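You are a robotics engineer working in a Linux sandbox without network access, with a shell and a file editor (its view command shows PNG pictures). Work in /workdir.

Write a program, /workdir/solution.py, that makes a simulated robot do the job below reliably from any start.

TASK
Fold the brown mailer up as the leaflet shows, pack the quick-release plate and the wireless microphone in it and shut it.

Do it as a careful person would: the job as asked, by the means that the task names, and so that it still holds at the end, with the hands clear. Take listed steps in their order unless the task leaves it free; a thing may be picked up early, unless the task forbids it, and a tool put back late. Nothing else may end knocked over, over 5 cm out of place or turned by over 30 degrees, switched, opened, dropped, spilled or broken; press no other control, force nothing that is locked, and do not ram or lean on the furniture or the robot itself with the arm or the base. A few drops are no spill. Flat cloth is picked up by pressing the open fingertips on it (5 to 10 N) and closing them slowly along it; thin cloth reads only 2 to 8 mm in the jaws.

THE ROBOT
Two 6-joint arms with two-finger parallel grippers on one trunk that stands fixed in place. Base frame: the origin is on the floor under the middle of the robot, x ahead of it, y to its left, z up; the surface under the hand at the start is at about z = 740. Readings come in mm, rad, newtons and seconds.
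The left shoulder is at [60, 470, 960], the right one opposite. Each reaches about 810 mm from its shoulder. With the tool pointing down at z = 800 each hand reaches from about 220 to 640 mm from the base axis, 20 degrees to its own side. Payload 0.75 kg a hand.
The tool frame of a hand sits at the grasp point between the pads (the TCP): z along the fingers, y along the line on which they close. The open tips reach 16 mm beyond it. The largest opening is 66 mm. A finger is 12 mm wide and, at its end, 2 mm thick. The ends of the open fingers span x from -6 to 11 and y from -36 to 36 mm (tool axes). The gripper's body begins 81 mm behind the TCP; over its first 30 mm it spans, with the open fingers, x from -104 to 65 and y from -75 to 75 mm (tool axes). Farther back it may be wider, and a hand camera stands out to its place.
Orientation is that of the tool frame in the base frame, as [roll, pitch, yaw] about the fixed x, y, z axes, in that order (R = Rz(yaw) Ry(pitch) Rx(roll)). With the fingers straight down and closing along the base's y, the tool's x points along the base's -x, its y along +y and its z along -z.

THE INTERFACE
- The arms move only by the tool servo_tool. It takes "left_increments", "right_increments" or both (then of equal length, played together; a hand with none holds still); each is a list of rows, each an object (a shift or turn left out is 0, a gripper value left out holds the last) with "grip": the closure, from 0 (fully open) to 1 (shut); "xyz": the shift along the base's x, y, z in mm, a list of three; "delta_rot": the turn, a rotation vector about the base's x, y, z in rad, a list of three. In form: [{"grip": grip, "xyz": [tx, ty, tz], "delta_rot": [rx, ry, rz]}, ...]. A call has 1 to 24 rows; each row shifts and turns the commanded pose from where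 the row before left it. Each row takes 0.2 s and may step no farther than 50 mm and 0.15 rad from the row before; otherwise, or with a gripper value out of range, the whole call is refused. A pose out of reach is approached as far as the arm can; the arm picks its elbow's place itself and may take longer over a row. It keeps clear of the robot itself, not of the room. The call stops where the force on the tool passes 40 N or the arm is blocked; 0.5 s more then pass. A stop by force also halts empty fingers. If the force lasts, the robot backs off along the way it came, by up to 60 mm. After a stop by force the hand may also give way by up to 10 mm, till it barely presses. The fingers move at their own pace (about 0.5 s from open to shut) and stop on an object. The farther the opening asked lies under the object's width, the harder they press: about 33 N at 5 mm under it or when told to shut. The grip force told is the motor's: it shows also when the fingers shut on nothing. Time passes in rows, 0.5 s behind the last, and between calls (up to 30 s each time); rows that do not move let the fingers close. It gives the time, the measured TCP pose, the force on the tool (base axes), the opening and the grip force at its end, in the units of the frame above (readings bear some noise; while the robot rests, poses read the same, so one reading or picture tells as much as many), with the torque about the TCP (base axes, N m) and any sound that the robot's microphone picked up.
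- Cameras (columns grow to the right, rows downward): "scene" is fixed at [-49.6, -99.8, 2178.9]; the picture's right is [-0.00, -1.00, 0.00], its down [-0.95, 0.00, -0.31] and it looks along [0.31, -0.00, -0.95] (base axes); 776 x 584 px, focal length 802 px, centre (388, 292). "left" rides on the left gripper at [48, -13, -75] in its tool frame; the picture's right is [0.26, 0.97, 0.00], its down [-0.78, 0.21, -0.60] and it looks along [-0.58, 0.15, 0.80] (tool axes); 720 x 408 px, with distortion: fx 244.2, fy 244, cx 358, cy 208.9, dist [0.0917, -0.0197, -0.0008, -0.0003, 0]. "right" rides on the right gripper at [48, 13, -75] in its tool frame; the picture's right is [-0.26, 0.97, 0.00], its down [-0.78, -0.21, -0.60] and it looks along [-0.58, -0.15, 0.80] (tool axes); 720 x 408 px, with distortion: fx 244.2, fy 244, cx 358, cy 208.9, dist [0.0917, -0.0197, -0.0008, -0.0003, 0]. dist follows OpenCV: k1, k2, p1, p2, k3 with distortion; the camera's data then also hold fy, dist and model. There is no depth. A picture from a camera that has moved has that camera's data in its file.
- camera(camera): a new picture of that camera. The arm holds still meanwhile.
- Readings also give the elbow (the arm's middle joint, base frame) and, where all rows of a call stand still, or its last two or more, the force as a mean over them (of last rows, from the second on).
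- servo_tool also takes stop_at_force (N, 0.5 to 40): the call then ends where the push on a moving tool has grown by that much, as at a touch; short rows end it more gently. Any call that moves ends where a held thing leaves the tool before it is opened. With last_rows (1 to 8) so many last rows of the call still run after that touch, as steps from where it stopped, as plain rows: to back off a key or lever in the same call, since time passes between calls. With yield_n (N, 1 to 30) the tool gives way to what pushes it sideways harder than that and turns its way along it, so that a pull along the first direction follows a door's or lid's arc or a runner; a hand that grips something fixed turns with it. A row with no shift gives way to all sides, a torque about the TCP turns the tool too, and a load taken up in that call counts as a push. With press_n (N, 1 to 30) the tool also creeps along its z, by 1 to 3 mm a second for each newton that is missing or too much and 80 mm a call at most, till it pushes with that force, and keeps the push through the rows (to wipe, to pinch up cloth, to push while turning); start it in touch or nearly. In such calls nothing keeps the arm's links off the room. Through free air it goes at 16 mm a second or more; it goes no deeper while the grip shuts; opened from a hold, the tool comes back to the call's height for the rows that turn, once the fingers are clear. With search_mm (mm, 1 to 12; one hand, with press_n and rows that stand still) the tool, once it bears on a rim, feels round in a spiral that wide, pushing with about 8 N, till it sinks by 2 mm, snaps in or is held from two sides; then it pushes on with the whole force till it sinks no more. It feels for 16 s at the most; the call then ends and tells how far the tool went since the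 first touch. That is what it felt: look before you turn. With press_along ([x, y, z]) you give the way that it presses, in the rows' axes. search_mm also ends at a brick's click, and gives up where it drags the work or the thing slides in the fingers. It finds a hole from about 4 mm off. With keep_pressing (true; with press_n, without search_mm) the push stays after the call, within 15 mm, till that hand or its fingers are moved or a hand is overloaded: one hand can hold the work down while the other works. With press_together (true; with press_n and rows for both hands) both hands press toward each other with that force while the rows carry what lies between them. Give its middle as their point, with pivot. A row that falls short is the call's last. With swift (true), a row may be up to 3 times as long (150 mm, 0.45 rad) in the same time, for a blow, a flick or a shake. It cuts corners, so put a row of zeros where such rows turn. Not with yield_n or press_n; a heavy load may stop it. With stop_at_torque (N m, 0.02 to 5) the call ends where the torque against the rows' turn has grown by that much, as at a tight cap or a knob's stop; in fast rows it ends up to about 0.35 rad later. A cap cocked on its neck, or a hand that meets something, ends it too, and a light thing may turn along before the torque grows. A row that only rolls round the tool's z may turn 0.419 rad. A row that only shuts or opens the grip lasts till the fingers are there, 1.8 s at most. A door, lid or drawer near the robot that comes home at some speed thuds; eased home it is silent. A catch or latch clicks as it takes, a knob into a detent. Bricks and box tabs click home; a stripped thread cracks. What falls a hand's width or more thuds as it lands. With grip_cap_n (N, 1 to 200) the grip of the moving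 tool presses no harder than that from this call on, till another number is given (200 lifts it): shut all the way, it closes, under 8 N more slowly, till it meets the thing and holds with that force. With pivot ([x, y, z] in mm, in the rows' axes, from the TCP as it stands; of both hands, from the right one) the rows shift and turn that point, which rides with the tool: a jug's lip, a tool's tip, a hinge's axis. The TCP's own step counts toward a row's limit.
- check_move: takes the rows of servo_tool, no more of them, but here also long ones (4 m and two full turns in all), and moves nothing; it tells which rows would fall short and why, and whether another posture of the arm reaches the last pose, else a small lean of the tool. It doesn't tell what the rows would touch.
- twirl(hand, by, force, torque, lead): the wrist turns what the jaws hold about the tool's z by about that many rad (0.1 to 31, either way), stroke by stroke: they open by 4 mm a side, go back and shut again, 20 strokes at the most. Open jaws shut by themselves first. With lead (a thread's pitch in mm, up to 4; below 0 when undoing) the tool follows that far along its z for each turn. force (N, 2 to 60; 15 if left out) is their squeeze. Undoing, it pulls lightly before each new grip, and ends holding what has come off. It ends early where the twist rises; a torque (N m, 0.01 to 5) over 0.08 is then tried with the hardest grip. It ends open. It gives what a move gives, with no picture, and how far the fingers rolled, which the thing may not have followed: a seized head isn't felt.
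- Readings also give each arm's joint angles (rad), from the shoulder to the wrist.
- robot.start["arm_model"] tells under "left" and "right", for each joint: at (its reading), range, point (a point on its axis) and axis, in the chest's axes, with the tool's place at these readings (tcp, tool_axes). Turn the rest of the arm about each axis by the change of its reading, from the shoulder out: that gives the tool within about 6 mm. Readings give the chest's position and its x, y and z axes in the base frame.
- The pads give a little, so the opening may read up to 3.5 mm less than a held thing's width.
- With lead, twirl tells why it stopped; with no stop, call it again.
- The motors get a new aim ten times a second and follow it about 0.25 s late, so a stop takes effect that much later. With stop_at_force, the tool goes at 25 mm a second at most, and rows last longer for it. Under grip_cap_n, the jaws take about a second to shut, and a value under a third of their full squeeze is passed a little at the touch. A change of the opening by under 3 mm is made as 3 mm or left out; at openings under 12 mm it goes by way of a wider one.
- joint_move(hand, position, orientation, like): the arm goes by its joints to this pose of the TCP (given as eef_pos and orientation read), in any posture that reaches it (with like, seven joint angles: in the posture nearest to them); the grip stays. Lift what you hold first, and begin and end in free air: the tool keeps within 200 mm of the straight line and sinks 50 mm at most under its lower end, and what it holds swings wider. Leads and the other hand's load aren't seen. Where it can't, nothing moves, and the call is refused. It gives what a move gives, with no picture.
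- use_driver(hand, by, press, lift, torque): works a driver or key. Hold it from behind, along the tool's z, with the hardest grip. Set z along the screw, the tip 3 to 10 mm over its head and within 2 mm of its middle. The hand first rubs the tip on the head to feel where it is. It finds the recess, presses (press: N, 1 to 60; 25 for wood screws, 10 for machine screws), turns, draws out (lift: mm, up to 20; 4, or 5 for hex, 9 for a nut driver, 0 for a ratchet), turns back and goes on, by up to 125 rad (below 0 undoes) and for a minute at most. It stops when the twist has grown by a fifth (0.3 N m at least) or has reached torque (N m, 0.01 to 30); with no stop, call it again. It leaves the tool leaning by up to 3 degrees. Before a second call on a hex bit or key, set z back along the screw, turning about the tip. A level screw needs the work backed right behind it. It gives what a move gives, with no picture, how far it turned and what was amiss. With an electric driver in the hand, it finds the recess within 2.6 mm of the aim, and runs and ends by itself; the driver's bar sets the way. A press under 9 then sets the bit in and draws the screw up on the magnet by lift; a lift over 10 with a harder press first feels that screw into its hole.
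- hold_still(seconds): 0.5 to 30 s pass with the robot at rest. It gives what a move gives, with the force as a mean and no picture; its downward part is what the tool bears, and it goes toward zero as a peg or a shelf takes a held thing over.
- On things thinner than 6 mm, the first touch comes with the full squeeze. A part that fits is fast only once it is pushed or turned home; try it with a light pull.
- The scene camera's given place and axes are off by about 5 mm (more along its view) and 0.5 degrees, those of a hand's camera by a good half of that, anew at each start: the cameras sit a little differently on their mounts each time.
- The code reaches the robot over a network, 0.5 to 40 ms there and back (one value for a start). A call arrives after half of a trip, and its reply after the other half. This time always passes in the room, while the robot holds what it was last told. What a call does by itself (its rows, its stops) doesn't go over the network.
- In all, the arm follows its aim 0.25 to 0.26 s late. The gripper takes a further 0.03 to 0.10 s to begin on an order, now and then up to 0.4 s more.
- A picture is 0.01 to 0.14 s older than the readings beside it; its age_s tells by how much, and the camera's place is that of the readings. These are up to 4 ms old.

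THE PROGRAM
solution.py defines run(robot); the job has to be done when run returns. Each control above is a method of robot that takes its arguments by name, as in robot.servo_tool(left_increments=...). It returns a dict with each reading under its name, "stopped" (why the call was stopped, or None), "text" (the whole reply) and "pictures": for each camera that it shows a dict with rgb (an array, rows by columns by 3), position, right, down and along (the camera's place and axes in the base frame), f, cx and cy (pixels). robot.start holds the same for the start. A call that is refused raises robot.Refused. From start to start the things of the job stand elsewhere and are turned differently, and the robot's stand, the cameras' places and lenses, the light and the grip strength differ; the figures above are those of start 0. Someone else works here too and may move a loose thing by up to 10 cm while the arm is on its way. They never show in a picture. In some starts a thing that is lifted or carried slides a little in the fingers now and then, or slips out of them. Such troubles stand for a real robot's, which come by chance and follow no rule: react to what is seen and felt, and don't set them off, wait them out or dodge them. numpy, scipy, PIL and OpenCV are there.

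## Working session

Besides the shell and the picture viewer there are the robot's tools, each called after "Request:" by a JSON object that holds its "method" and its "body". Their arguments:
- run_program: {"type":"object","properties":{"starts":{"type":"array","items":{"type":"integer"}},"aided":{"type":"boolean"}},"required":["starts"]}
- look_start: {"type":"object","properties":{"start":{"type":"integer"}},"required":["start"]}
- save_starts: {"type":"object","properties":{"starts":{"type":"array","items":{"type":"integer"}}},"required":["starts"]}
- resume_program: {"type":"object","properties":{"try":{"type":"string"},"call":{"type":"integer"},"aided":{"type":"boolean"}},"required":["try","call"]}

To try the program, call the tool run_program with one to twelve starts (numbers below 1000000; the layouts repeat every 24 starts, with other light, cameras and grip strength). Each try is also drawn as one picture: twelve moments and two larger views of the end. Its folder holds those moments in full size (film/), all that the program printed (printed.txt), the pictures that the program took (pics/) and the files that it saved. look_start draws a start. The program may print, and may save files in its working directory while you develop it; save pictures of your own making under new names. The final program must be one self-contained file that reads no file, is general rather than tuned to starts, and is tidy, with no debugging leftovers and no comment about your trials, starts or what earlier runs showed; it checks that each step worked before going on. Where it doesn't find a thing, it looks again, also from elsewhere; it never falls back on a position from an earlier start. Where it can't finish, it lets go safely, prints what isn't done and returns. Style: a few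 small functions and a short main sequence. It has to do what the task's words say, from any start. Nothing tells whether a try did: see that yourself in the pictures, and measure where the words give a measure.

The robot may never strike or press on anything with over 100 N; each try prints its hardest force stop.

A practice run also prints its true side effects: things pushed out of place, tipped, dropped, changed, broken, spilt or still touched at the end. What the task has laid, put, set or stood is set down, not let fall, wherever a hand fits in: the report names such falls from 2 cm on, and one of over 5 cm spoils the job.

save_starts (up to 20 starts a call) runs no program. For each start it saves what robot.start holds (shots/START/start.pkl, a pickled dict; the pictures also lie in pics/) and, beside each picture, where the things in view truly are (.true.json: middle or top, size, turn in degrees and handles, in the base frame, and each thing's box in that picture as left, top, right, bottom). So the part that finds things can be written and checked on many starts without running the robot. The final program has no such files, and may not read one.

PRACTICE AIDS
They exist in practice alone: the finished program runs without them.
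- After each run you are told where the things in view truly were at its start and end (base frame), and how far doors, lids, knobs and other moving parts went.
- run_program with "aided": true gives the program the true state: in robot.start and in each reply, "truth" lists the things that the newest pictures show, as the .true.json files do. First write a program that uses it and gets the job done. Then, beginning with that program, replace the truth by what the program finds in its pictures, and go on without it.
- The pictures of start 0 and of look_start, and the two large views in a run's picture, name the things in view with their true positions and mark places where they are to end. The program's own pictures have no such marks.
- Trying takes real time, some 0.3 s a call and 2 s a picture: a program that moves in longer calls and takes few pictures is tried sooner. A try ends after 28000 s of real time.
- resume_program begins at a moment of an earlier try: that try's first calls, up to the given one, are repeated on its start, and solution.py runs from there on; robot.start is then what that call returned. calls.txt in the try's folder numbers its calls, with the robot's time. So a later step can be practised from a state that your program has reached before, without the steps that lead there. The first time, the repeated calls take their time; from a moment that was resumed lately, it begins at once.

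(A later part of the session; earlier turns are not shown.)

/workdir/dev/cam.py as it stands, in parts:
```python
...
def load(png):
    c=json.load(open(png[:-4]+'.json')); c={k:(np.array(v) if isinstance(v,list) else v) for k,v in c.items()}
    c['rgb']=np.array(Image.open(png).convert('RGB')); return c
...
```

```bash
cd /workdir && cat dev/steps_v1.py
```

```text
def place(rig,F,home=(400,0,-np.pi/2),u=115):
    home=np.array(home)
    for i in range(3):
        rig.fly(**pair(F,u,0,30,6)); dz=touch(rig,**pair(F,u,0,3,6))
        G=Frame(*blend(np.array([*F.O[:2],F.a]),home,1.05)); A=pair(F,u,0,3,6,dz=dz); B=pair(G,u,0,3,6,dz=dz)
        f={h:(B[h][0]-A[h][0])/max(10,np.linalg.norm(B[h][0]-A[h][0]))*4-[0,0,7] for h in HANDS}
        go(rig,[{h:(*X[h][:3],f[h]) for h in HANDS} for X in (A,B)],step=10,turn=.04); show(rig,('drag',dz))
        go(rig,[B,pair(G,u,0,40,6)]); show(rig,'drag',['scene']); F.update(rig,home)
        if np.abs((np.array([*F.O[:2],F.a])-home)/[6,8,.04]).max()<1: break
def pair(F,u,v,z,tilt=2,grip=1,dz=None,dummy=1,nod=0):
    return {h:F.pose([-s*u,v,z+(dz[h] if dz else 0)],90-90*s,tilt,s*nod,s*dummy,grip) for h,s in SIDE.items()}
def go(rig,P,**k): rig.move(**{h:[p[h] for p in P] for h in P[0]},**k)
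def pry(rig,F,hinge,edge,v,top):
    go(rig,[pair(F,edge+12,v,25)],step=20)
    dz=touch(rig,**pair(F,edge+10,v,0))
    r=edge-hinge-8
    arc=lambda t,r: pair(F,hinge+r*cs(t)[0],v,1.5+r*cs(t)[1],2+.4*t,dz=dz)
    go(rig,[pair(F,edge+10,v,-1,dz=dz),pair(F,edge-4,v,-.5,dz=dz)],step=4); show(rig,('in',dz))
    go(rig,[arc(t,r) for t in np.linspace(6,top,8)],step=8); show(rig,'up',['scene'])
    go(rig,[arc(top*.6,r+12),arc(top*.3,r+30),pair(F,edge+35,v,40)]); show(rig,'off')
def park(rig,F):
    T=truths(rig); W=Frame(0,0,0); P={}
    for h,n in (('left','quick-release plate'),('right','wireless microphone')):
        c=T[n]['centre']
        P[h]=(np.array(c[:2]),T[n]['yaw'])
    def G(h,xy,yaw,z,g):
        yaw=(yaw+90+20*SIDE[h]+90)%180-90-20*SIDE[h]
        return np.r_[xy,740+z+16],rot([0,0,np.radians(yaw)])@np.diag([-1.,1,-1]),g
    for h in HANDS: rig.jump(h,*G(h,*P[h],100,0)[:2])
    rig.move(**{h:[G(h,*P[h],40,0),G(h,*P[h],5,0),G(h,*P[h],5,.5),G(h,*P[h],5,.5),G(h,*P[h],5,.5),G(h,*P[h],14,.5)]+[G(h,[400,430*s],90,z,g) for z,g in((14,.5),(5,.5),(5,0),(5,0),(60,0))] for h,s in SIDE.items()},step=20)
    for h in HANDS: rig.move(**{h:[pair(F,115,0,100)[h]]},step=30)
def ears(rig,F):
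    pry(rig,F,95,151.5,-88,92); F.update(rig)
    pry(rig,F,95,151.5,88,92); F.update(rig); rig.move(**{h:[p] for h,p in pair(F,190,88,130).items()},step=30); rig.rest()
def wall(rig,F,s,e=30):
    name='back' if s>0 else 'front'; assume(**{name:0},lid=0,tuck=0,right_wing=0,left_wing=0)
    def W(h,th,gap=0,back=0,f=0,actual=None,eps=None):
        m=-SIDE[h]; u=np.r_[m,0,0]
        def frame(th,eps):
            rad=np.r_[0,s*cs(th)[0],cs(th)[1]]; n=np.r_[0,-s*cs(th)[1],cs(th)[0]]
            return rad,cs(eps)[0]*u+cs(eps)[1]*n,cs(eps)[1]*u-cs(eps)[0]*n
        if eps is None: eps=np.interp(th,[22,35,60,90,115,138],[42,34,15,0,-8,-17])
        rad,along,normal=frame(th,eps); out=cs(e)[0]*along+cs(e)[1]*rad
        if actual: rad,along,_=frame(*actual)
        return F.raw(np.r_[95*m,61.5*s,1.5]+26*rad+20*along+back*out,tool(-out,-s*m*normal),1-gap/66,0,(0,0,-f))
    both=lambda *P,**k: rig.move(**{h:[W(h,*p) for p in P] for h in HANDS},**k)
    rig.enter(**{h:[W(h,22,34,90,0,(0,48))]+[W(h,t) for t in range(22,142,15)] for h in HANDS})
    both((22,34,45,0,(0,48)),(22,34,0,0,(0,52))); show(rig,'in',['right'])
    both((22,0),(22,0),(22,0),squeeze=.15); show(rig,'pinch')
    for ths in ((35,48),(60,75,90),(105,120),(130,140)):
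        assume(**{name:ths[0]}); both(*[(t,0,0,3) for t in ths]); show(rig,ths[-1],['scene'])
    both(*[(t,0,0,2,None,eps) for t,eps in((125,-12),(110,-6),(95,0),(80,0),(68,0))],(68,30,0,0,None,0),(68,30,70,0,None,0)); assume(**{name:68}); rig.rest(); show(rig,'out',['scene']); F.update(rig)
def front(rig,F): wall(rig,F,-1)
def back(rig,F): wall(rig,F,1)
def home(rig,F): place(rig,F,(418,0,-np.pi/2))
def angles(rig,**d):
    T=truths(rig); return {k:T[k+' wall']['now'] if k+' wall' in T else v for k,v in d.items()}
def other(h): return HANDS[h=='left']
def floor_hold(F,o,u=8):
    m=SIDE[o]; return lambda z,f=0: F.raw([u*m,0,z],rot([0,-m*np.radians(18),0])@tool([0,0,-1],[0,-m,0]),0,0,(0,0,-f))
def press(rig,F,o,u=8):
    H=floor_hold(F,o,u); rig.enter(**{o:[H(110),H(3)]}); rig.move(**{o:[H(20),H(3),H(3,18)]},step=16)
def lift(rig,F,o,u=8):
    H=floor_hold(F,o,u); rig.move(**{o:[H(3),H(130)]},step=25); rig.rest(o)
def fold_ears(rig,F,h,A,start,top,lean):
    m=-SIDE[h]; assume(**A,lid=0,tuck=0,right_wing=0,left_wing=0)
    def W(s,e,f=0,d=44,r=28,out=8):
        w=A['back' if s>0 else 'front']; rad=np.r_[0,s*cs(w)[0],cs(w)[1]]; n=np.r_[0,-s*cs(w)[1],cs(w)[0]]; u=np.r_[m,0,0]
        along=cs(e)[0]*u+cs(e)[1]*n; normal=cs(e)[1]*u-cs(e)[0]*n
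        az=np.interp(e,[20,110,150],[s*12,-18*(s>0),-s*lean[s>0]]); axis=np.r_[m*cs(az)[0],cs(az)[1],1.1]
        return F.raw(np.r_[95*m,61.5*s,1.5]+r*rad+d*along+out*normal,tool(-axis,np.cross([0,0,1],axis)),1,0,-f*normal)
    rig.enter(**{h:[W(-1,start,d=90,r=70,out=20),W(-1,start),W(-1,top),W(1,start),W(1,top)]})
    for s in (-1,1):
        come=[W(1,0,d=110,r=50,out=-40),W(1,0,d=100,r=35,out=20)] if s>0 and not start else [W(s,start,d=70-start/3,r=40,out=20)]
        rig.move(**{h:come+[W(s,start,out=20)]},step=25)
        rig.move(**{h:[W(s,e,2.5,r=np.interp(e,[90,150],[28,10])) for e in np.linspace(start+10,top,9)]}); show(rig,top,['scene'])
        rig.move(**{h:[W(s,e,r=10) for e in (145,120,100,80)]+[W(s,76,out=20,r=14),W(s,72,out=45)]},step=16)
    rig.move(**{h:[W(1,70,out=60),W(1,70,out=120,r=90)]},step=25); rig.rest(h); show(rig,'out',['scene']); F.update(rig)
def first_ears(rig,F,h):
    press(rig,F,other(h)); fold_ears(rig,F,h,angles(rig,front=68,back=62),0,170,(12,18)); lift(rig,F,other(h))
def earsR(rig,F): first_ears(rig,F,'right')
def earsL(rig,F): first_ears(rig,F,'left')
def inner(rig,F): rig.enter(**{h:[pair(F,240,0,60)[h],pair(F,200,0,50,26)[h]] for h in HANDS}); pry(rig,F,168,228,0,60); rig.move(**{h:[p] for h,p in pair(F,260,0,130).items()},step=30); rig.rest(); F.update(rig)
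def roller(F,h):
    m=-SIDE[h]
    def W(al,be,ga,d,tilt,gap=0,f=0,out=3,v=-6,drag=0):
        ph=al+be+ga; p=np.array([98.2,1.5])+63.1*cs(al)+6.7*cs(al+be)+d*cs(ph)+out*cs(ph-90); push=f*cs(ph+90)+drag*f*cs(ph)
        if gap<0: gap=min(66,99.7-gap-1-p[0])
        R=rot([0,m*np.radians(tilt),0])@rot([np.radians(np.interp(tilt,[0,12,25,45],[26,23,8,0])),0,0])@tool([0,0,-1],[-1,0,0])
        return F.raw([m*p[0],v,p[1]],R,1-gap/66,m*gap/2,(m*push[0],0,push[1]))
    return W
def clamp(F,o):
    m=SIDE[o]
    def C(u,z,gap,f=0,v=2,e=24):
        R=tool([m*cs(e)[0],0,-cs(e)[1]],[0,m,0])
        return F.raw(np.array([-m*u,v,z])-R@[10,0,-21],R,1-gap/66,0,(0,0,-f))
    return C
def raise_side(rig,F,h):
    W=roller(F,h)
    up=[W(al,0,ga,d,45,0,f) for al,ga,d,f in ((0,35,42,1),(10,48,40,3),(25,50,38,3),(45,50,36,3),(65,52,34,3),(80,54,33,4),(90,55,32,6))]
    rig.enter(**{h:[W(0,0,40,110,45,out=30),W(0,0,27,60,45,out=20)]+up+[W(90,60,60,45,0),W(90,90,90,45,0)]})
    rig.move(**{h:[W(0,0,27,80,45,out=22),W(0,0,27,55,45,out=14),W(0,0,27,48,45,out=10)]},step=16)
    rig.move(**{h:up[:3]},step=8); show(rig,25,['scene'])
    rig.move(**{h:up[3:]},step=8); show(rig,90,['scene'])
def hold_walls(rig,F,o):
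    C=clamp(F,o)
    rig.enter(**{o:[C(130,120,66),C(100,66,66),C(96,52,0)]})
    rig.move(**{o:[C(100,80,66),C(100,66,66),C(100,65,66,8)]}); show(rig,'touch',['scene',o])
    assume(front=90,back=90); [STATE.pop(k) for k in list(STATE) if 'ear' in k]
    rig.move(**{o:[C(98,61,40,10),C(96,55,14,12),C(96,54,8,12)]},squeeze=.08); show(rig,'upright',['scene',o])
def rim(F,h):
    m=-SIDE[h]; return lambda z,g=1,f=0,t=-3: F.raw([m*95,-6,z],rot([0,m*np.radians(t),0])@rot([np.radians(26),0,0])@tool([0,0,-1],[-1,0,0]),g,0,(0,0,-f))
def straddle(F,h,du=0):
    m=-SIDE[h]
    def S(u,z,tilt,gap,f=0,way=270):
        R=rot([0,m*np.radians(tilt),0])@rot([np.radians(np.interp(tilt,[0,12,25,45],[26,23,8,0])),0,0])@tool([0,0,-1],[-1,0,0])
        return F.raw([m*(u+du),-3,z],R,1-gap/66,m*gap/2,(m*f*cs(way)[0],0,f*cs(way)[1]))
    return S
def lock(rig,F,h,du=0):
    S=straddle(F,h,du); P=rim(F,h)
    def tip(tag):
        show(rig,tag,['scene']); p,R=rig.now(h); g=rig.r[h+'_width']; print('   tip',(F.R.T@(p+R@[4,-SIDE[h]*g/2,16]-F.O)).round(1),g)
    F.update(rig)
    rig.move(**{h:[S(84,88,30,0,3,205),S(91,79,15,0,4,205),S(91,79,15,44,4,205)]},step=6,squeeze=.06); tip('spread')
    rig.move(**{h:[S(88,77,15,44,14,220),S(84,73,12,44,22,228)]},step=2.5); tip('bend')
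    rig.move(**{h:[S(80,68,8,44,18,232),S(72,58,4,40,11,245),S(67,45,0,36,7,260),S(68,32,0,34,4,270),S(69,21,0,33,2,270)]},step=5); tip('over')
    rig.move(**{h:[S(80,20,0,21),P(20,.85),P(20),P(20),P(20)]},step=5,squeeze=.06); tip('shut')
    rig.move(**{h:[P(19,1,8),P(18,1,12),P(17,1,12),P(14,1,12),P(11,1,12)]},cap=8); show(rig,'seat',['scene'])
    rig.move(**{h:[P(14,1,10,0)]*3},cap=200)
def raiseR(rig,F):
    assume(front=70,back=62,lid=0,tuck=0,right_wing=0,left_wing=0,**{s+'_'+w+'_ear':85 for s in HANDS for w in('front','back')},left_inner=27)
    press(rig,F,'left',-15); raise_side(rig,F,'right'); lift(rig,F,'left',-15)
def holdL(rig,F): hold_walls(rig,F,'left')
def lockR(rig,F): lock(rig,F,'right')
def release(rig,F,o='left'):
    C=clamp(F,o); rig.move(**{o:[C(96,56,8),C(100,85,8),C(130,130,8)]},step=16); rig.rest(o); show(rig,'released',['scene'])
def raiseL(rig,F): assume(front=87,back=87,lid=0,tuck=0,right_wing=0,left_wing=0); raise_side(rig,F,'left')
def lockL(rig,F): lock(rig,F,'left')
def leave(rig,F):
    rig.move(**{h:[rim(F,h)(14,1,0,0),rim(F,h)(14,.5,0,0),rim(F,h)(100,.5,0,0)] for h in HANDS},step=20,squeeze=.12); rig.rest(); show(rig,'left',['scene']); F.update(rig)
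def pack(rig,F):
    assume(front=90,back=88,lid=0,tuck=0,right_wing=0,left_wing=0,right_outer=90,left_outer=90)
    T=truths(rig); N={'left':('quick-release plate',50,-33),'right':('wireless microphone',46,35)}
    R0=rot([np.radians(4),0,0])@tool([0,0,-1],[1,0,0]); G={}
    for h,(n,w,u) in N.items():
        c=T[n]['centre'] if n in T else (400,430*SIDE[h]); G[h]=Frame(*c[:2],np.radians(T[n]['yaw']-180 if n in T else -90))
    at=lambda h,z,g: G[h].raw([0,-4,z],R0,g)
    rig.enter(**{h:[at(h,70,0),at(h,6,0),F.raw([N[h][2],-4,9],R0)] for h in HANDS})
    rig.move(**{h:[at(h,6,0),at(h,6,.5),at(h,6,.5),at(h,6,.5),at(h,95,.5)] for h in HANDS},step=16); show(rig,'got',HANDS)
    for h,(n,w,u) in N.items():
        put=lambda z,g,u=u: F.raw([u,-4,z],R0,g); g=1-(w+5)/66
        rig.move(**{h:[put(95,.5,-160*SIDE[h]),put(95,.5)]},step=30); rig.move(**{h:[put(30,.5),put(8,.5),put(8,.5)]},step=12); show(rig,'down',[h])
        rig.move(**{h:[put(8,g),put(8,g),put(100,g),put(130,g,-200*SIDE[h])]},step=20); rig.rest(h); show(rig,'put',['scene']); F.update(rig)
def wing_pose(F,h,e=0):
    m=-SIDE[h]
    def W(w,r,gap=0,back=0,off=0,s=78,L=-2,f=0):
        up=np.r_[0,-cs(L)[1],cs(L)[0]]; front=np.r_[0,-cs(L)[0],-cs(L)[1]]; u=np.r_[m,0,0]
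        along=cs(w)[0]*u+cs(w)[1]*front; normal=cs(w)[0]*front-cs(w)[1]*u; out=cs(e)[0]*along+cs(e)[1]*up
        return F.raw(np.r_[87.2*m,63,64.5]+s*up+r*along+back*out+off*normal,tool(-out,m*normal),1-gap/66,0,(0,0,-f))
    return W
def wings(rig,F):
    assume(front=90,back=88,lid=0,tuck=0,right_outer=90,left_outer=90); STATE.pop('right wing',0); STATE.pop('left wing',0)
    W={h:wing_pose(F,h) for h in HANDS}; both=lambda *P,**k: rig.move(**{h:[W[h](*p) for p in P] for h in HANDS},**k)
    rig.enter(**{h:[W[h](0,14,30,90)]+[W[h](w,14) for w in (0,30,60,90)] for h in HANDS})
    both((0,14,30),step=16); show(rig,'in',HANDS)
    both((0,14),(0,14),(0,14),squeeze=.15)
    both(*[(w,14) for w in (15,30,45)]); show(rig,45,['scene'])
    both(*[(w,14) for w in (60,75,88)]); show(rig,88,['scene'])
    both((70,14),(50,14),(45,14,24),(45,14,24,60)); show(rig,'off',['scene']); F.update(rig)
def wings2(rig,F):
    W={h:wing_pose(F,h) for h in HANDS}; both=lambda *P,**k: rig.move(**{h:[W[h](0,r,gap,0,front-gap/2) for r,front,gap in P] for h in HANDS},**k)
    both((95,50,38),(75,14,38),(36,16,38),step=20); show(rig,'side',['scene'])
    both((24,22,38),(12,30,38),(0,33,38),step=6); show(rig,'90',['scene'])
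    both((-12,33,38),(-25,31,36),(-33,24,29),step=6,squeeze=.06); show(rig,'wipe',['scene'])
    both((-35,10,13),(-35,2,0),(-35,2,0),(-35,2,0),step=6,squeeze=.08); show(rig,'pinch',['scene'])
    both((-33,24,29),(-25,34,42),(0,36,46),(40,30,46),step=8,squeeze=.08); show(rig,'free',['scene']); F.update(rig)
def tuck_pose(F,h,e,u,flip=1):
    m=-SIDE[h]
    def W(t,r,gap=0,back=0,off=0,L=-1,f=0):
        up=np.r_[0,-cs(L)[1],cs(L)[0]]; along=np.r_[0,-cs(L+t)[1],cs(L+t)[0]]; normal=np.r_[0,-cs(L+t)[0],-cs(L+t)[1]]
        out=cs(e)[0]*along+[m*cs(e)[1],0,0]
        return F.raw(np.r_[m*u,62.5,64.5]+119.8*up+r*along+back*out+off*normal,tool(-out,flip*m*normal),1-gap/66,0,(0,0,-f))
    return W
def tuck(rig,F,h='right'):
    W=tuck_pose(F,h,62,35,FLIP); one=lambda *P,**k: rig.move(**{h:[W(*p) for p in P]},**k)
    rig.enter(**{h:[W(0,22,30,90)]+[W(t,22) for t in (0,30,60,90,110)]})
    one((0,22,30),step=16); show(rig,'in',[h])
    one((0,22),(0,22),(0,22),squeeze=.15)
    one(*[(t,22,0,0,0,3,4) for t in (15,30,45)]); show(rig,45,['scene'])
    one(*[(t,22,0,0,0,3,4) for t in (60,75,90,102,112)]); show(rig,112,['scene'])
    one((90,22),(70,22),(58,22),(54,22,24),(54,22,24,80)); show(rig,'off',['scene']); F.update(rig); rig.rest(h)
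def up(a): return np.r_[0,-cs(a)[1],cs(a)[0]]
def side_pose(F,h):
    m=-SIDE[h]; u=np.r_[m,0,0]
    def W(L,r,d,gap,psi,down=0,fore=0,s=85):
        out=cs(psi)[0]*u-cs(psi)[1]*up(L+90); normal=cs(psi)[0]*up(L+90)+cs(psi)[1]*u
        return F.raw(np.r_[87.2*m,62,64.5]+s*up(L)+d*up(L+90)+r*u,tool(-out,m*normal),1-gap/66,m*gap/2,fore*up(L+90)-down*up(L))
    return W
def carry(rig,F):
    W={h:side_pose(F,h) for h in HANDS}; both=lambda *P,**k: rig.move(**{h:[W[h](*p) for p in P] for h in HANDS},**k)
    both((0,95,50,38,0),(0,75,14,38,5),(0,36,16,38,8),step=20)
    both((0,24,22,38,8),(0,12,28,36,10),(0,0,30,35,10),(0,-8,29,33,12,3),step=6,squeeze=.06); show(rig,'in',['scene'])
    both((10,-8,29,33,14,7,3),(25,-8,29,33,17,6,4),step=6); show(rig,25,['scene'])
    x=F.O[0]
    for t,P in ((.3,(40,-8,29,33,20,2,4)),(.6,(50,-8,29,33,20,1,4)),(1,(60,-7,28,33,22,0,4))): F.O[0]=blend(x,365,t); both(P,step=6)
    show(rig,60,['scene'])
    both((60,5,27,33,24,0,4),step=4); show(rig,'ease',['scene'])
    both((60,30,22,33,24),(50,70,10,33,24),step=12); show(rig,'off',['scene']); rig.rest()
    show(rig,'later',['scene'])
    F.update(rig)
def backstop(F,h):
    m=-SIDE[h]; R=rot([0,m*np.radians(52),0])@tool([0,0,-1],[1,0,0])@rot([0,np.radians(-20),0])
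    return lambda off,u=0,f=0: F.raw([m*u,63+6+off,38+u/2],R,1-36/66,0,(0,-f,0))
def tuck_push(F,h):
    m=-SIDE[h]; R=rot([np.radians(40),0,0])@tool([0,0,-1],[0,m,0])
    return lambda L,T,f=0,down=0,lift=0,r=36: F.raw(np.r_[0,62,64.5]+119.8*up(L)+r*up(L+T)+(2+lift)*up(L+T-90),R,1-42/66,-m*21,f*up(L+T+90)+down*up(L+T))
def shut(rig,F):
    A=backstop(F,'left'); B=tuck_push(F,'right'); T=truths(rig); L=T['lid']['now'] if 'lid' in T else 34; t=T['tuck flap']['now'] if 'tuck flap' in T else 53
    rig.enter(left=[A(25,130),A(0)],right=[B(L,t,0,0,50),B(L,t),B(60,112)])
    rig.move(left=[A(15),A(0)],right=[B(L,t,0,0,20),B(L,t,0,0,8)],step=16); show(rig,'on',['scene'])
    rig.move(left=[A(0,f=f) for f in (0,0,1)],right=[B(L,t),B(44,75,2),B(50,95,4)],step=5); show(rig,'95',['scene'])
    rig.move(left=[A(0,f=2)],right=[B(56,112,5,1)],step=5); show(rig,'112',['scene'])
    rig.move(left=[A(0,f=2)]*2,right=[B(62,112,5,3),B(69,109,5,5,0,34)],step=4); show(rig,'68',['scene'])
    p,R,g,_=B(69,109,0,0,0,34); rig.move(left=[A(0),A(25)],right=[(p-12*R[:,2],R,g),(p-60*R[:,2],R,g)],step=8); show(rig,'free',['scene'])
    R=rot([np.radians(30),0,0])@tool([0,0,-1],[0,1,0]); top=lambda L,f=0,lift=0: F.raw(np.r_[0,62,66+lift]+98*up(L),R,1,0,(0,0,-f))
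    rig.move(left=[A(25,130)],right=[top(60,0,30)],step=20); rig.rest('left')
    rig.move(right=[top(68),top(80,10),top(90,14),top(91,18)],step=5); show(rig,'home',['scene'])
    rig.move(right=[top(90),top(90,0,80)],step=10); show(rig,'off',['scene']); rig.rest()
    for i in range(2): rig.r=rig.robot.hold_still(seconds=30); show(rig,'later',['scene'])
```

```bash
cd /workdir && cat dev/fit.py dev/flat.py dev/cam.py dev/cal.py dev/shape.py t2.py mkpar.py mock.py tr.py
```

```text
import numpy as np, cv2
from scipy.ndimage import map_coordinates, gaussian_filter1d
from cam import project
from base import rot
def cardness(rgb):
    L=np.log(cv2.GaussianBlur(rgb.astype(np.float32),(0,0),.7)+12)
    return (L[...,0]+.5*L[...,1]-1.5*L[...,2])/1.2+.25*L[...,1]
def fmask(h):
    m=np.zeros((408,720),np.uint8)
    for p in ([(0,105),(295,125),(300,170),(190,385),(150,408),(0,408)],[(425,165),(460,160),(600,245),(720,262),(720,408),(465,408)]):
        cv2.fillPoly(m,[np.array(p,np.int32)],1)
    m[:4]=1
    return m if h=='left' else np.roll(m[:,::-1],3,1)
def moved(c,x,piv):
    R=rot(x[3:]); d=dict(c); d['position']=R@(c['position']-piv)+piv+x[:3]
    for k in('right','down','along'): d[k]=R@c[k]
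    return d
def profiles(c,A,mask,P,N,rng):
    d=P-c['position']; ok=d@c['along']>.45*np.linalg.norm(d,axis=1)
    T=np.cross(N,[0,0,1.]); p=project(c,P); t=project(c,P+T)-p; n=np.c_[-t[:,1],t[:,0]]; n/=np.linalg.norm(n,axis=1)[:,None]
    n*=np.sign(((project(c,P+N)-p)*n).sum(1))[:,None]
    H,W=A.shape; ok&=(p[:,0]>0)&(p[:,0]<W)&(p[:,1]>0)&(p[:,1]<H)
    i=np.where(ok)[0]; s=np.arange(-rng-4,rng+4.1,.5)
    q=p[i,None]+n[i,None]*s[:,None]
    v=map_coordinates(A,[q[...,1],q[...,0]],order=1,mode='nearest')
    bad=map_coordinates(mask,[q[...,1],q[...,0]],order=0,cval=1)>0
    g=-gaussian_filter1d(v,2.,axis=1,order=1)*8
    g=np.clip(g,0,None); g[cv2.dilate(bad.astype(np.uint8),np.ones((1,7),np.uint8))>0]=0
    return i,p[i],n[i],s,g
def fitpose(c,h,P,N,piv,prior=(8,.06),x0=None):
    A=cardness(c['rgb']); mask=fmask(h) if h!='scene' else np.zeros(A.shape,np.uint8)
    x=np.zeros(6) if x0 is None else x0.copy(); sp=np.r_[[prior[0]]*3,[prior[1]]*3]
    def jac(cc,Pi,p,n): return np.stack([((project(moved(cc,np.eye(6)[k]*sp[k]*.01,piv),Pi)-p)*n).sum(1)*100 for k in range(6)],1)
    i,p,n,s,g=profiles(moved(c,x,piv),A,mask,P,N,45); J=jac(moved(c,x,piv),P[i],p,n)
    G=np.minimum(cv2.dilate(g,np.ones((1,9),np.uint8)),.35); rs=np.random.default_rng(0); best=np.zeros(6); 
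    pop=rs.normal(size=(3000,6))*.6
    for it in range(7):
        k=np.clip(((pop@J.T-s[0])*2).round().astype(int),0,len(s)-1)
        sc=G[np.arange(len(i)),k].sum(1)-.15*(pop**2).sum(1); top=pop[np.argsort(-sc)[:60]]
        pop=np.r_[top,top[rs.integers(0,60,1500)]+.5*(top[rs.integers(0,60,1500)]-top[rs.integers(0,60,1500)])+rs.normal(size=(1500,6))*.02]
    x=x+top[0]*sp
    for sig in (6,4,3,2,1.5,1.2,1,1):
        cc=moved(c,x,piv); i,p,n,s,g=profiles(cc,A,mask,P,N,3*sig); J=jac(cc,P[i],p,n)
        pk=(g>=np.roll(g,1,1))&(g>np.roll(g,-1,1))
        k=np.argmax(pk*np.minimum(g,.4)*np.exp(-s**2/(2*(1.5*sig)**2)),1); a=np.arange(len(k)); k=np.clip(k,1,len(s)-2)
        y0,y1,y2=g[a,k-1],g[a,k],g[a,k+1]; r=s[k]+.25*np.clip((y0-y2)/(y0-2*y1+y2-1e-9),-1,1)
        w=np.clip((y1-.05)/.15,0,1)/(1+(r/sig)**2)**2
        Hs=J.T@(J*w[:,None])+np.eye(6); x=x+np.linalg.solve(Hs,J.T@(w*r)-x/sp)*sp
    return x,dict(n=(w>.3).sum(),tot=len(i),rms=np.sqrt((w*r*r).sum()/w.sum()),cov=np.linalg.inv(Hs)*np.outer(sp,sp),i=i,w=w,r=r,obs=p+n*r[:,None],nrm=n)
import numpy as np, cv2
HALF=[(0,301.7),(61,301.7),(69,300),(75.5,295.5),(79.8,289),(81.3,281),(81.3,244.5),(87.3,244.5),(87.5,237.3),(140.2,219),(140.2,176),(130,161.5),(120.5,150),(108.5,137),(98,130),(88,127),(88,124.5),(95,124),(128,120),(151.5,106),(151.5,68),(148.5,65.3),(148.5,63.5),(161,63.5),(161,59),(228,55),(228,45),(231,43),(231,23),(228,21),(228,0)]
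H2=[(u,-v) for u,v in HALF[17:-1]][::-1]+[(10,-124.3),(8.7,-119.3),(5,-115.6),(0,-114.3)]
R_=np.array(HALF+H2,float)
OUT=np.r_[R_,(R_*[-1,1])[::-1][1:-1]]   # clockwise seen from above
def samples(poly,step=6,minlen=8):
    P=[];N=[]
    for a,b in zip(poly,np.roll(poly,-1,0)):
        L=np.linalg.norm(b-a)
        if L<minlen: continue
        d=(b-a)/L; n=max(1,int((L-4)/step))
        for t in (np.arange(n)+.5)/n: P.append(a+d*(2+t*(L-4))); N.append([-d[1],d[0]])
    return np.array(P),np.array(N)
def blankpose(things):
    ref={'':(0,0),'back wall':(0,93.1),'front wall':(0,-92.9),'lid':(0,184.4),'tuck flap':(0,272.2)}
    for s,n in((-1,'left'),(1,'right')):
        for k,(u,v) in {'back ear':(122.4,91.8),'front ear':(122.4,-91.8),'inner wall':(199.2,0),'outer wall':(130,0),'wall top':(164.8,0),'lid wing':(110.7,185.4)}.items(): ref[n+' '+k]=(s*u,v)
    A=[];B=[]
    for t in things:
        k=t['name'].replace('brown mailer','').strip()
        if k in ref and 'mailer' in t['name']: A.append(complex(*ref[k]));B.append(complex(*t['centre'][:2]))
    A=np.array(A);B=np.array(B); r=np.sum((B-B.mean())*np.conj(A-A.mean())); r/=abs(r); c=B.mean()-r*A.mean()
    return c.real,c.imag,np.angle(r)
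import numpy as np, cv2, json
from PIL import Image
def load(png):
    c=json.load(open(png[:-4]+'.json')); c={k:(np.array(v) if isinstance(v,list) else v) for k,v in c.items()}
    c['rgb']=np.array(Image.open(png).convert('RGB')); return c
def project(c,P):
    d=P-c['position']; z=d@c['along']; x=d@c['right']/z; y=d@c['down']/z
    if 'dist' in c:
        k1,k2,p1,p2,k3=c['dist']; r=x*x+y*y; g=1+k1*r+k2*r*r+k3*r**3
        x,y=x*g+2*p1*x*y+p2*(r+2*x*x),y*g+p1*(r+2*y*y)+2*p2*x*y
    return np.stack([c['cx']+c['f']*x,c['cy']+c.get('fy',c['f'])*y],-1)
def rect(c,cx,cy,yaw,s=2,z=743,ur=(-260,260),vr=(-150,330)):
    u,v=np.meshgrid(np.arange(ur[0],ur[1],1/s),np.arange(vr[1],vr[0],-1/s))
    a=np.radians(yaw); P=np.stack([cx+u*np.cos(a)-v*np.sin(a),cy+u*np.sin(a)+v*np.cos(a),0*u+z],-1)
    m=project(c,P).astype(np.float32)
    return cv2.remap(c['rgb'],m[...,0],m[...,1],cv2.INTER_CUBIC)
def run(robot):
    st=[robot.start]; cmd={h:pose(st[0],h) for h in HANDS}; K={h:Kin(robot.start['arm_model'][h]) for h in HANDS}
    log=[]
    def go(h,p,R):
        p0,R0=cmd[h]; d=np.array(p)-p0; w=rotvec(R@R0.T)
        n=min(24,max(int(np.linalg.norm(d)/35)+1,int(np.linalg.norm(w)/.13)+1))
        st[0]=r=robot.servo_tool(**{h+'_increments':[dict(xyz=(d/n).tolist(),delta_rot=(w/n).tolist(),grip=0)]*n})
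        cmd[h]=(np.array(p,float),R)
        if r['stopped']: print(r['stopped']); cmd[h]=pose(r,h)
    T={t['name']:t for t in robot.start['truth']}; c=np.array(T['brown mailer']['centre'],float)
    rng=np.random.default_rng(int(c[0]))
    dn=tool([0,0,-1],[0,1,0])
    for h in HANDS: go(h,[330,SIDE[h]*400,1000],dn)
    for h in HANDS:
        k=0
        while k<26:
            p=c+[rng.uniform(-50,170),SIDE[h]*rng.uniform(-60,220),rng.uniform(50,130)]
            rad=unit(np.r_[(p-[60,470*SIDE[h],0])[:2],0]); az=rng.uniform(-.9,.9); tilt=np.radians(rng.uniform(0,50))
            dirn=rot([0,0,az])@rad; z=dirn*np.sin(tilt)+[0,0,-np.cos(tilt)]
            R=tool(z,np.cross([0,0,1],dirn))@rot([0,0,rng.uniform(-1.6,1.6)])
            if np.linalg.norm(rotvec(R@cmd[h][1].T))>1.7: continue
            q,e=K[h].ik(p,R,joints(st[0],h))
            if e>.1 or q[2]<.5 or q[4]<.25 or abs(q[5])>2.3: continue
            look=R@[-.58,0,.8]; cam=p+R@[48,0,-75]
            if look[2]>-.55: continue
            hit=cam+look*(743-cam[2])/look[2]
            if np.linalg.norm((hit-c-[70,0,0])[:2])>170: continue
            q0=joints(st[0],h)
            go(h,p,R); k+=1
            pic=robot.camera(camera=h)['pictures'][h]
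            log.append(dict(h=h,cmd=cmd[h],qc=q,q0=q0,r={a:b for a,b in st[0].items() if a!='pictures'},pic=pic))
        go(h,[330,SIDE[h]*400,1000],dn)
    pic=robot.camera(camera='scene')
    pickle.dump(dict(log=log,start=robot.start,scene=pic),open('cal.pkl','wb'))
import numpy as np
def boxes(h,g):
    o=33*(1-g); s=-13 if h=='left' else 13; B=[]
    for k in(-1,1):
        for a,b,x0,x1,y in((0,10,-3,11,5),(10,25,-8,14,11),(25,45,-13,18,19),(45,90,-22,23,26)): B.append((x0,x1,min(k*o,k*(o+y)),max(k*o,k*(o+y)),a,b))
    B+=[(-22,22,-75,75,90,122),(22,66,s-15,s+15,91,115),(-40,30,-35,35,120,165),(-65,-40,-20,20,130,150),(-110,-62,-25,25,112,165),(-35,35,-35,35,165,230)]
    B=np.array(B,float); return np.c_[B[:,0],B[:,2],16-B[:,5]],np.c_[B[:,1],B[:,3],16-B[:,4]]
def cloud(h,g):
    lo,hi=boxes(h,g); t=np.stack(np.meshgrid(*[np.linspace(0,1,5)]*3),-1).reshape(-1,3)
    return (lo[:,None]+t*(hi-lo)[:,None]).reshape(-1,3)
def dist(h,g,p,R,P,body=False):
    lo,hi=boxes(h,g)
    if body: lo,hi=lo[8:],hi[8:]
    pass; Q=((P-p)@R)[:,None]; d=np.maximum(lo-Q,Q-hi)
    return (np.linalg.norm(np.maximum(d,0),axis=2)+np.minimum(d.max(2),0)).min()
NAMES='a0 a1 a2 a3 b0 b1 b2 b3 rail cam body neck dummy wrist'.split()
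def who(h,g,p,R,P,body=False):
    lo,hi=boxes(h,g); Q=((P-p)@R)[:,None]; d=np.maximum(lo-Q,Q-hi); D=np.linalg.norm(np.maximum(d,0),axis=2)+np.minimum(d.max(2),0)
    if body: D[:,:8]=999
    i,j=np.unravel_index(D.argmin(),D.shape); return D[i,j],i,NAMES[j]
import sys; sys.path.insert(0,'dev')
from base import *
np.set_printoptions(suppress=True,linewidth=200)
def grav(K,q):
    p,R,P,A=K.fk(q)
    ms=[(.8,(P[1]+P[2])/2,1),(.35,(P[2]+P[3])/2,2),(.4,(P[3]+P[4])/2,3),(.1,(P[4]+P[5])/2,4),(.85,P[4]+R[:,2]*110-R[:,0]*15,5)]
    t=np.zeros(6)
    for m,c,j in ms:
        for i in range(j+1): t[i]+=A[i]@np.cross(c-P[i],[0,0,-9.81*m])/1000
    return t
def cols(K,L,h,which):
    q=joints(L['r'],h); p,R,P,A=K.fk(q); J=np.r_[np.cross(A,p-P).T,A.T]; t=grav(K,q); C=[];S=[]
    if 'off' in which: C+=list(J.T); S+=[.04]*6
    if 'cam' in which:
        for k in range(3): C.append(np.r_[R[:,k],0,0,0]); S.append(3)
        cp=R@[48,-13*SIDE[h],-75]
        for k in range(3): C.append(np.r_[np.cross(R[:,k],-cp),R[:,k]]); S.append(.005)
    if 'grav' in which:
        for k in (1,2,3,4): C.append(J[:,k]*t[k]); S.append(.02)
    if 'dir' in which:
        for k in range(6): C.append(J[:,k]*np.sign(q[k]-L['q0'][k])); S.append(.01)
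    if 'gsign' in which:
        for k in (3,5): C.append(J[:,k]*np.tanh(t[k]/.03)); S.append(.01)
    if 'base' in which:
        for k in range(3): C.append(np.r_[np.eye(3)[k],0,0,0]); S.append(5)
        for k in range(2): C.append(np.r_[np.cross(np.eye(3)[k],p-P[1]),np.eye(3)[k]]); S.append(.01)
    if 'gain' in which:
        for k in range(6): C.append(J[:,k]*(q[k]-[.9,.5,1.5,0,.9,0][k])); S.append(.02)
    return np.array(C).T,np.array(S)
for run in sys.argv[1:]:
  D=pickle.load(open(run+'/fit.pkl','rb'))
  for h in HANDS:
    K=Kin(D['start']['arm_model'][h]); Ls=[L for L in D['log'] if L['h']==h]
    print(run,h,'fk-vs-read',np.abs([K.fk(joints(L['r'],h))[0]-pose(L['r'],h)[0] for L in Ls]).max())
    for which in (['off','cam'],['off','cam','grav'],['off','cam','grav','dir'],['off','cam','grav','dir','gsign'],['off','cam','grav','base'],['off','cam','grav','dir','gsign','base'],['off','cam','grav','dir','gsign','base','gain']):
        A=[];b=[];Cs=[]
        for L in Ls:
            C,S=cols(K,L,h,which); W=np.linalg.cholesky(np.linalg.inv(L['I']['cov']+np.diag([.2**2]*3+[.001**2]*3))).T
            A.append(W@C*S); b.append(W@L['e']); Cs.append(C*S)
        w=np.ones(len(A))
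        for it in range(8):
            AA=np.vstack([a*k for a,k in zip(A,w)]); bb=np.concatenate([a*k for a,k in zip(b,w)])
            x=np.linalg.solve(AA.T@AA+np.eye(len(S)),AA.T@bb); chi=np.array([np.sqrt(np.mean((a@x-c)**2)) for a,c in zip(A,b)]); w=1/np.sqrt(1+(chi/2)**2)
        res=np.array([c@x-L['e'] for c,L in zip(Cs,Ls)])
        print(' ',which[2:],'chi',np.median(chi).round(2),np.median(np.abs(res[:,:3]),0).round(1),np.degrees(np.median(np.abs(res[:,3:]),0)).round(2))
        if len(which) in(6,): print('    ',np.where(S<1,np.degrees(x*S),x*S).round(2))
import sys; sys.path.insert(0,'dev')
src=open('t2.py').read().split('for run in')[0]; exec(src)
from flat import blankpose
D=pickle.load(open(sys.argv[1]+'/fit.pkl','rb')); out={}
for h in HANDS:
    K=Kin(D['start']['arm_model'][h]); A=[];b=[]
    for L in D['log']:
        if L['h']!=h: continue
        C,S=cols(K,L,h,['off','cam','grav','base']); W=np.linalg.cholesky(np.linalg.inv(L['I']['cov']+np.diag([.2**2]*3+[.001**2]*3))).T
        A.append(W@C*S); b.append(W@L['e'])
    w=np.ones(len(A))
    for it in range(8):
        AA=np.vstack([a*k for a,k in zip(A,w)]); bb=np.concatenate([a*k for a,k in zip(b,w)])
        x=np.linalg.solve(AA.T@AA+np.eye(len(S)),AA.T@bb); chi=np.array([np.sqrt(np.mean((a@x-c)**2)) for a,c in zip(A,b)]); w=1/np.sqrt(1+(chi/2)**2)
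    x=x*S; out[h]=np.r_[x[:6],x[12:]].round(5).tolist(); print('# cam',h,x[6:9].round(1))
print('PAR=',out); print('BLANK=',[round(float(v),4) for v in blankpose(D['scene']['truth']+D['start']['truth'])])
import sys,pickle,runpy,numpy as np
sys.path.insert(0,'dev')
from base import *
exec(open('dev/ctl.py').read().split('class Arm')[0])
import shape
class Mock:
    class Refused(Exception): pass
    def __init__(s,n):
        s.start=pickle.load(open(f'shots/{n}/start.pkl','rb')); s.start['truth']=__import__('json').load(open(f'shots/{n}/pics/000_scene.true.json'))['things']; s.K={h:Kin(s.start['arm_model'][h]) for h in HANDS}
        s.q={h:joints(s.start,h) for h in HANDS}; s.c={h:pose(s.start,h) for h in HANDS}; s.g={h:0 for h in HANDS}; s.t=0; s.n=0
    def reply(s):
        r=dict(stopped=None,text='',time=s.t,pictures={}); s.n+=1
        for h in HANDS:
            p,R=s.K[h].fk(s.q[h])[:2]
            r.update({h+'_eef_pos':p,h+'_orientation':Rot.from_matrix(R).as_euler('xyz'),h+'_joint angles':np.insert(s.q[h],2,0),h+'_ft_force':np.zeros(3),h+'_finger_force':0,h+'_width':66*(1-s.g[h])})
        return r
    def joint_move(s,hand,position,orientation,like):
        s.rig=s.G['RIG'][0]; s.F=s.rig.F; q0=s.q[hand]
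        s.c[hand]=(np.array(position),Rot.from_euler('xyz',orientation).as_matrix()); q1,e=s.K[hand].ik(*s.c[hand],np.delete(like,2)); s.t+=2
        s.rig.sent={hand:[s.K[hand].fk(q0+(q1-q0)*t)[:2] for t in np.linspace(0,1,12)]}; s.i=0; s.q[hand]=q1
        for _ in range(12): s.check()
        return s.reply()
    def servo_tool(s,**k):
        s.rig=s.G['RIG'][0]; s.F=s.rig.F
        if s.rig.sent is not s.last: s.last=s.rig.sent; s.i=0
        for i in range(max(len(v) for n,v in k.items() if 'incr' in n)):
            for h,row in [(h,k[h+'_increments'][i]) for h in HANDS if h+'_increments' in k]:
                p,R=s.c[h]; s.c[h]=(p+row.get('xyz',0),rot(row.get('delta_rot',[0,0,0]))@R); s.g[h]=row.get('grip',s.g[h])
                a=s.K[h]; q,e=a.ik(*s.c[h],s.q[h]); g=gravity(*a.fk(q)[2:],s.c[h][1]); s.q[h]=q+np.array([0,2.8*g[1],1.4*g[2],0,0,0])/1000
            s.check()
        for h in HANDS: s.q[h]=s.rig.arm[h].q
        s.t+=.5+.2*max(len(v) for n,v in k.items() if 'incr' in n); return s.reply()
    def check(s):
        P={h:s.rig.sent[h][min(s.i,len(s.rig.sent[h])-1)] if h in s.rig.sent else s.rig.goal[h] for h in HANDS}; s.i+=1; C={h:shape.cloud(h,s.g[h])@P[h][1].T+P[h][0] for h in HANDS}
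        m={}; tag={}
        d,i,n,h,o=min((*shape.who(h,s.g[h],*P[h],C[o]),h,o) for h,o in(HANDS,HANDS[::-1])); m['hands']=d; tag['hands']=f'{h[0]}.{n}/{shape.NAMES[i//125]}'
        for h in HANDS:
            c=C[h]; m['plat'+h[0]]=np.maximum(c[:,0]-176,c[:,2]-838).min(); m['low'+h[0]]=c[1000:,2].min()-740; m['J6'+h[0]]=(3.14-abs(s.q[h][5]))*50; m['J4'+h[0]]=(3.14-abs(s.q[h][3]))*50; m['J5'+h[0]]=abs(s.q[h][4])*50; m['elb'+h[0]]=s.q[h][2]*40
        if s.F is not None:
            T=s.G['folded'](s.G['STATE'])
            for n,v in s.G['STATE'].items():
                X=(s.grid(n)@T[n][0].T+T[n][1])@s.F.R.T+s.F.O
                for h in HANDS:
                    d,i,w=shape.who(h,s.g[h],*P[h],X,body=n not in s.G['AVOID']); m[h[0]+':'+n]=d+10; tag[h[0]+':'+n]=w
        for k,v in m.items():
            if v<s.low.get(k,(999,))[0]: s.low[k]=(v,tag.get(k,''))
    def show(s,rig,tag,*a,**k):
        s.F=rig.F; w=' '.join(f"{k}({t})={v-10*(':' in k):.0f}".replace('()','') for k,(v,t) in s.low.items() if v<15); s.low={}
        if w: print(tag,w,*[s.q[h][3:].round(1) for h in HANDS])
    low={}; F=None; last=None
    def grid(s,n):
        o=np.array(s.G['PANELS'][n][3],float); e=np.concatenate([np.linspace(a,b,6) for a,b in zip(o,np.roll(o,1,0))]); c=o.mean(0)
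        e=np.concatenate([c+(e-c)*k for k in(1,.7,.35)]); return np.c_[e,0*e[:,0]]
    def camera(s,camera): s.n+=1; return dict(pictures={camera:s.start['pictures'][camera]},truth=[])
    def check_move(s,**k): return dict(text='')
    def sync(s,rig):
        for h,a in rig.arm.items(): s.c[h]=a.cmd; s.q[h]=a.q; s.g[h]=a.grip
        rig.r=s.reply()
    def hold_still(s,seconds): s.t+=seconds; return s.reply()
if __name__=='__main__':
    m=Mock(int(sys.argv[1]) if len(sys.argv)>1 else 13); G=runpy.run_path('solution.py'); G['run'].__globals__['show']=m.show; m.G=G['run'].__globals__; G['run'](m); print('time',round(m.t),'calls',m.n)
import json,glob,pickle,numpy as np
def truth(i):
    T={}
    for f in glob.glob(f'shots/{i}/pics/*.true.json'):
        for t in json.load(open(f))['things']: T[t['name']]=t
    return T
if __name__=='__main__':
  for i in range(24):
    try: d=pickle.load(open(f'shots/{i}/start.pkl','rb'))
    except: continue
    T=truth(i)
    print(i,[(n[:9],T[n]['centre'],T[n]['size'],T[n]['yaw']) for n in ['brown mailer','quick-release plate','wireless microphone'] if n in T], [n for n in T if 'mailer' not in n and n not in ('quick-release plate','wireless microphone')])
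```

```bash
cd /workdir && python3 tr.py | cut -c1-260; ls runs/065_start13 runs/004_start13 runs/004_start5; ls shots/0 shots/0/pics; cat shots/0/pics/000_left.json | head -c 900; python3 -c "
import pickle
d=pickle.load(open('shots/0/start.pkl','rb'))
print([k for k in d]); print({k:(type(v).__name__) for k,v in d['pictures']['left'].items()}); print(d['text'][:1500])"
```

```text
0 [('brown mai', [332.0, -108.0, 741.0], [196.0, 123.0, 3.0], -110.0), ('quick-rel', [480.0, 315.0, 748.0], [50.0, 90.0, 17.0], 138.0), ('wireless ', [400.0, -347.0, 749.0], [46.0, 50.0, 18.0], 119.0)] []
1 [('brown mai', [294.0, -19.0, 741.0], [196.0, 123.0, 3.0], -104.0), ('quick-rel', [388.0, 267.0, 748.0], [50.0, 90.0, 17.0], -168.0), ('wireless ', [448.0, -438.0, 749.0], [46.0, 50.0, 18.0], 165.0)] ['leaflet']
2 [('brown mai', [321.0, -17.0, 741.0], [196.0, 123.0, 3.0], -107.0), ('quick-rel', [441.0, 317.0, 748.0], [50.0, 90.0, 17.0], -82.0), ('wireless ', [457.0, -281.0, 749.0], [46.0, 50.0, 18.0], 89.0)] []
3 [('brown mai', [323.0, -104.0, 741.0], [196.0, 123.0, 3.0], -87.0), ('quick-rel', [510.0, 250.0, 748.0], [50.0, 90.0, 17.0], -156.0), ('wireless ', [474.0, -288.0, 749.0], [46.0, 50.0, 18.0], -93.0)] []
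4 [('brown mai', [281.0, -4.0, 741.0], [196.0, 123.0, 3.0], -73.0), ('quick-rel', [632.0, 256.0, 748.0], [50.0, 90.0, 17.0], 3.0), ('wireless ', [381.0, -326.0, 749.0], [46.0, 50.0, 18.0], -113.0)] ['folded teal t-shirt']
5 [('brown mai', [357.0, 32.0, 741.0], [196.0, 123.0, 3.0], -96.0), ('quick-rel', [603.0, 224.0, 748.0], [50.0, 90.0, 17.0], 65.0), ('wireless ', [421.0, -226.0, 749.0], [46.0, 50.0, 18.0], 139.0)] ['folded teal t-shirt']
6 [('brown mai', [397.0, 168.0, 741.0], [196.0, 123.0, 3.0], -79.0), ('quick-rel', [612.0, 410.0, 748.0], [50.0, 90.0, 17.0], 121.0), ('wireless ', [491.0, -298.0, 749.0], [46.0, 50.0, 18.0], 47.0)] []
7 [('brown mai', [300.0, -24.0, 741.0], [196.0, 123.0, 3.0], -102.0), ('quick-rel', [489.0, 365.0, 748.0], [50.0, 90.0, 17.0], -31.0), ('wireless ', [382.0, -278.0, 749.0], [46.0, 50.0, 18.0], 32.0)] []
8 [('brown mai', [442.0, -37.0, 741.0], [196.0, 123.0, 3.0], 134.0), ('quick-rel', [502.0, 281.0, 748.0], [50.0, 90.0, 17.0], 161.0), ('wireless ', [451.0, -497.0, 749.0], [46.0, 50.0, 18.0], -141.0)] []
9 [('brown mai', [364.0, -14.0, 741.0], [196.0, 123.0, 3.0], -54.0), ('quick-rel', [484.0, 354.0, 748.0], [50.0, 90.0, 17.0], -145.0), ('wireless ', [557.0, -250.0, 749.0], [46.0, 50.0, 18.0], -14.0)] []
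10 [('brown mai', [388.0, 63.0, 741.0], [196.0, 123.0, 3.0], 155.0), ('quick-rel', [549.0, 282.0, 748.0], [50.0, 90.0, 17.0], -150.0), ('wireless ', [430.0, -253.0, 749.0], [46.0, 50.0, 18.0], -131.0)] []
11 [('brown mai', [341.0, -64.0, 741.0], [196.0, 123.0, 3.0], -73.0), ('quick-rel', [533.0, 253.0, 748.0], [50.0, 90.0, 17.0], -167.0), ('wireless ', [552.0, -287.0, 749.0], [46.0, 50.0, 18.0], -95.0)] []
12 [('brown mai', [286.0, 16.0, 741.0], [196.0, 123.0, 3.0], -82.0), ('quick-rel', [406.0, 306.0, 748.0], [50.0, 90.0, 17.0], 59.0), ('wireless ', [340.0, -258.0, 749.0], [46.0, 50.0, 18.0], 23.0)] []
13 [('brown mai', [287.0, -17.0, 741.0], [196.0, 123.0, 3.0], -85.0), ('quick-rel', [507.0, 217.0, 748.0], [50.0, 90.0, 17.0], 1.0), ('wireless ', [451.0, -298.0, 749.0], [46.0, 50.0, 18.0], 132.0)] []
14 [('brown mai', [396.0, -49.0, 741.0], [196.0, 123.0, 3.0], 56.0), ('quick-rel', [394.0, 257.0, 748.0], [50.0, 90.0, 17.0], 61.0), ('wireless ', [299.0, -385.0, 749.0], [46.0, 50.0, 18.0], -87.0)] []
15 [('brown mai', [337.0, 22.0, 741.0], [196.0, 123.0, 3.0], 162.0), ('quick-rel', [407.0, 220.0, 748.0], [50.0, 90.0, 17.0], -65.0), ('wireless ', [481.0, -379.0, 749.0], [46.0, 50.0, 18.0], -29.0)] []
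16 [('brown mai', [349.0, 15.0, 741.0], [196.0, 123.0, 3.0], -63.0), ('quick-rel', [568.0, 307.0, 748.0], [50.0, 90.0, 17.0], -68.0), ('wireless ', [546.0, -235.0, 749.0], [46.0, 50.0, 18.0], -74.0)] []
17 [('brown mai', [365.0, -16.0, 741.0], [196.0, 123.0, 3.0], -59.0), ('quick-rel', [634.0, 241.0, 748.0], [50.0, 90.0, 17.0], -171.0), ('wireless ', [284.0, -228.0, 749.0], [46.0, 50.0, 18.0], -3.0)] []
18 [('brown mai', [362.0, -87.0, 741.0], [196.0, 123.0, 3.0], -71.0), ('quick-rel', [555.0, 177.0, 748.0], [50.0, 90.0, 17.0], -87.0), ('wireless ', [568.0, -228.0, 749.0], [46.0, 50.0, 18.0], 86.0)] []
19 [('brown mai', [411.0, -49.0, 741.0], [196.0, 123.0, 3.0], 138.0), ('quick-rel', [476.0, 329.0, 748.0], [50.0, 90.0, 17.0], 112.0), ('wireless ', [407.0, -409.0, 749.0], [46.0, 50.0, 18.0], 137.0)] ['leaflet']
20 [('brown mai', [373.0, -49.0, 741.0], [196.0, 123.0, 3.0], 161.0), ('quick-rel', [310.0, 246.0, 748.0], [50.0, 90.0, 17.0], -78.0), ('wireless ', [484.0, -358.0, 749.0], [46.0, 50.0, 18.0], 75.0)] []
21 [('brown mai', [321.0, -18.0, 741.0], [196.0, 123.0, 3.0], -61.0), ('quick-rel', [570.0, 232.0, 748.0], [50.0, 90.0, 17.0], 66.0), ('wireless ', [286.0, -317.0, 749.0], [46.0, 50.0, 18.0], -12.0)] ['leaflet']
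22 [('brown mai', [367.0, -24.0, 741.0], [196.0, 123.0, 3.0], -161.0), ('quick-rel', [423.0, 269.0, 748.0], [50.0, 90.0, 17.0], -108.0), ('wireless ', [400.0, -438.0, 749.0], [46.0, 50.0, 18.0], -165.0)] []
23 [('brown mai', [345.0, -53.0, 741.0], [196.0, 123.0, 3.0], -77.0), ('quick-rel', [568.0, 167.0, 748.0], [50.0, 90.0, 17.0], 88.0), ('wireless ', [495.0, -396.0, 749.0], [46.0, 50.0, 18.0], 46.0)] []
runs/004_start13:
cal.pkl
calls.txt
film
film.png
fit.pkl
pics
printed.txt
solution.py

runs/004_start5:
cal.pkl
calls.txt
film
film.png
fit.pkl
pics
printed.txt
solution.py

runs/065_start13:
calls.txt
film
film.png
pics
printed.txt
see.pkl
shut.pkl
solution.py
shots/0:
pics
start.pkl

shots/0/pics:
000_left.json
000_left.png
000_left.true.json
000_right.json
000_right.png
000_right.true.json
000_scene.json
000_scene.png
000_scene.true.json
{"position": [299.1, 57.8, 1075.3], "right": [-0.2559, 0.9666, 0.0115], "down": [0.78, 0.1995, 0.5932], "along": [0.5712, 0.1607, -0.8049], "f": 244.2, "cx": 358.0, "cy": 208.9, "fy": 244.0, "dist": [0.0917, -0.0197, -0.0008, -0.0003, 0], "model": "radial", "age_s": 0.035}['stopped', 'text', 'time', 'left_eef_pos', 'left_orientation', 'left_ft_force', 'left_wrist_torque', 'left_width', 'left_finger_force', 'left_joint angles', 'left_elbow', 'right_eef_pos', 'right_orientation', 'right_ft_force', 'right_wrist_torque', 'right_width', 'right_finger_force', 'right_joint angles', 'right_elbow', 'chest position', 'chest axes', 'pictures', 'arm_model']
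{'position': 'ndarray', 'right': 'ndarray', 'down': 'ndarray', 'along': 'ndarray', 'f': 'float', 'cx': 'float', 'cy': 'float', 'fy': 'float', 'dist': 'ndarray', 'model': 'str', 'age_s': 'float', 'rgb': 'ndarray'}
time: 0.0
left_eef_pos: [346.6, 70.8, 999.7]
left_orientation: [3.131, -0.005, -3.141]
left_ft_force: [-0.2, 0.2, 0.0]
left_wrist_torque: [0.03, -0.02, -0.02]
left_width: 66.0
left_finger_force: 0.0
left_joint angles: [0.948, 0.489, 0.0, 1.072, 0.0, 1.592, 0.946]
left_elbow: [173.0, 312.9, 1197.0]
right_eef_pos: [357.8, -294.0, 1020.0]
right_orientation: [-3.134, -0.008, 3.141]
right_ft_force: [0.6, -0.9, -0.5]
right_wrist_torque: [-0.01, -0.02, 0.01]
right_width: 66.0
right_finger_force: 0.2
right_joint angles: [0.534, -0.026, 0.0, 1.737, 0.0, 1.443, 0.532]
right_elbow: [103.9, -444.0, 1261.0]
chest position: [-0.1, 0.1, 960.1]
chest axes: [[1.0, -0.0004, 0.0], [0.0004, 1.0, 0.0], [0.0, 0.0, 1.0]]
```

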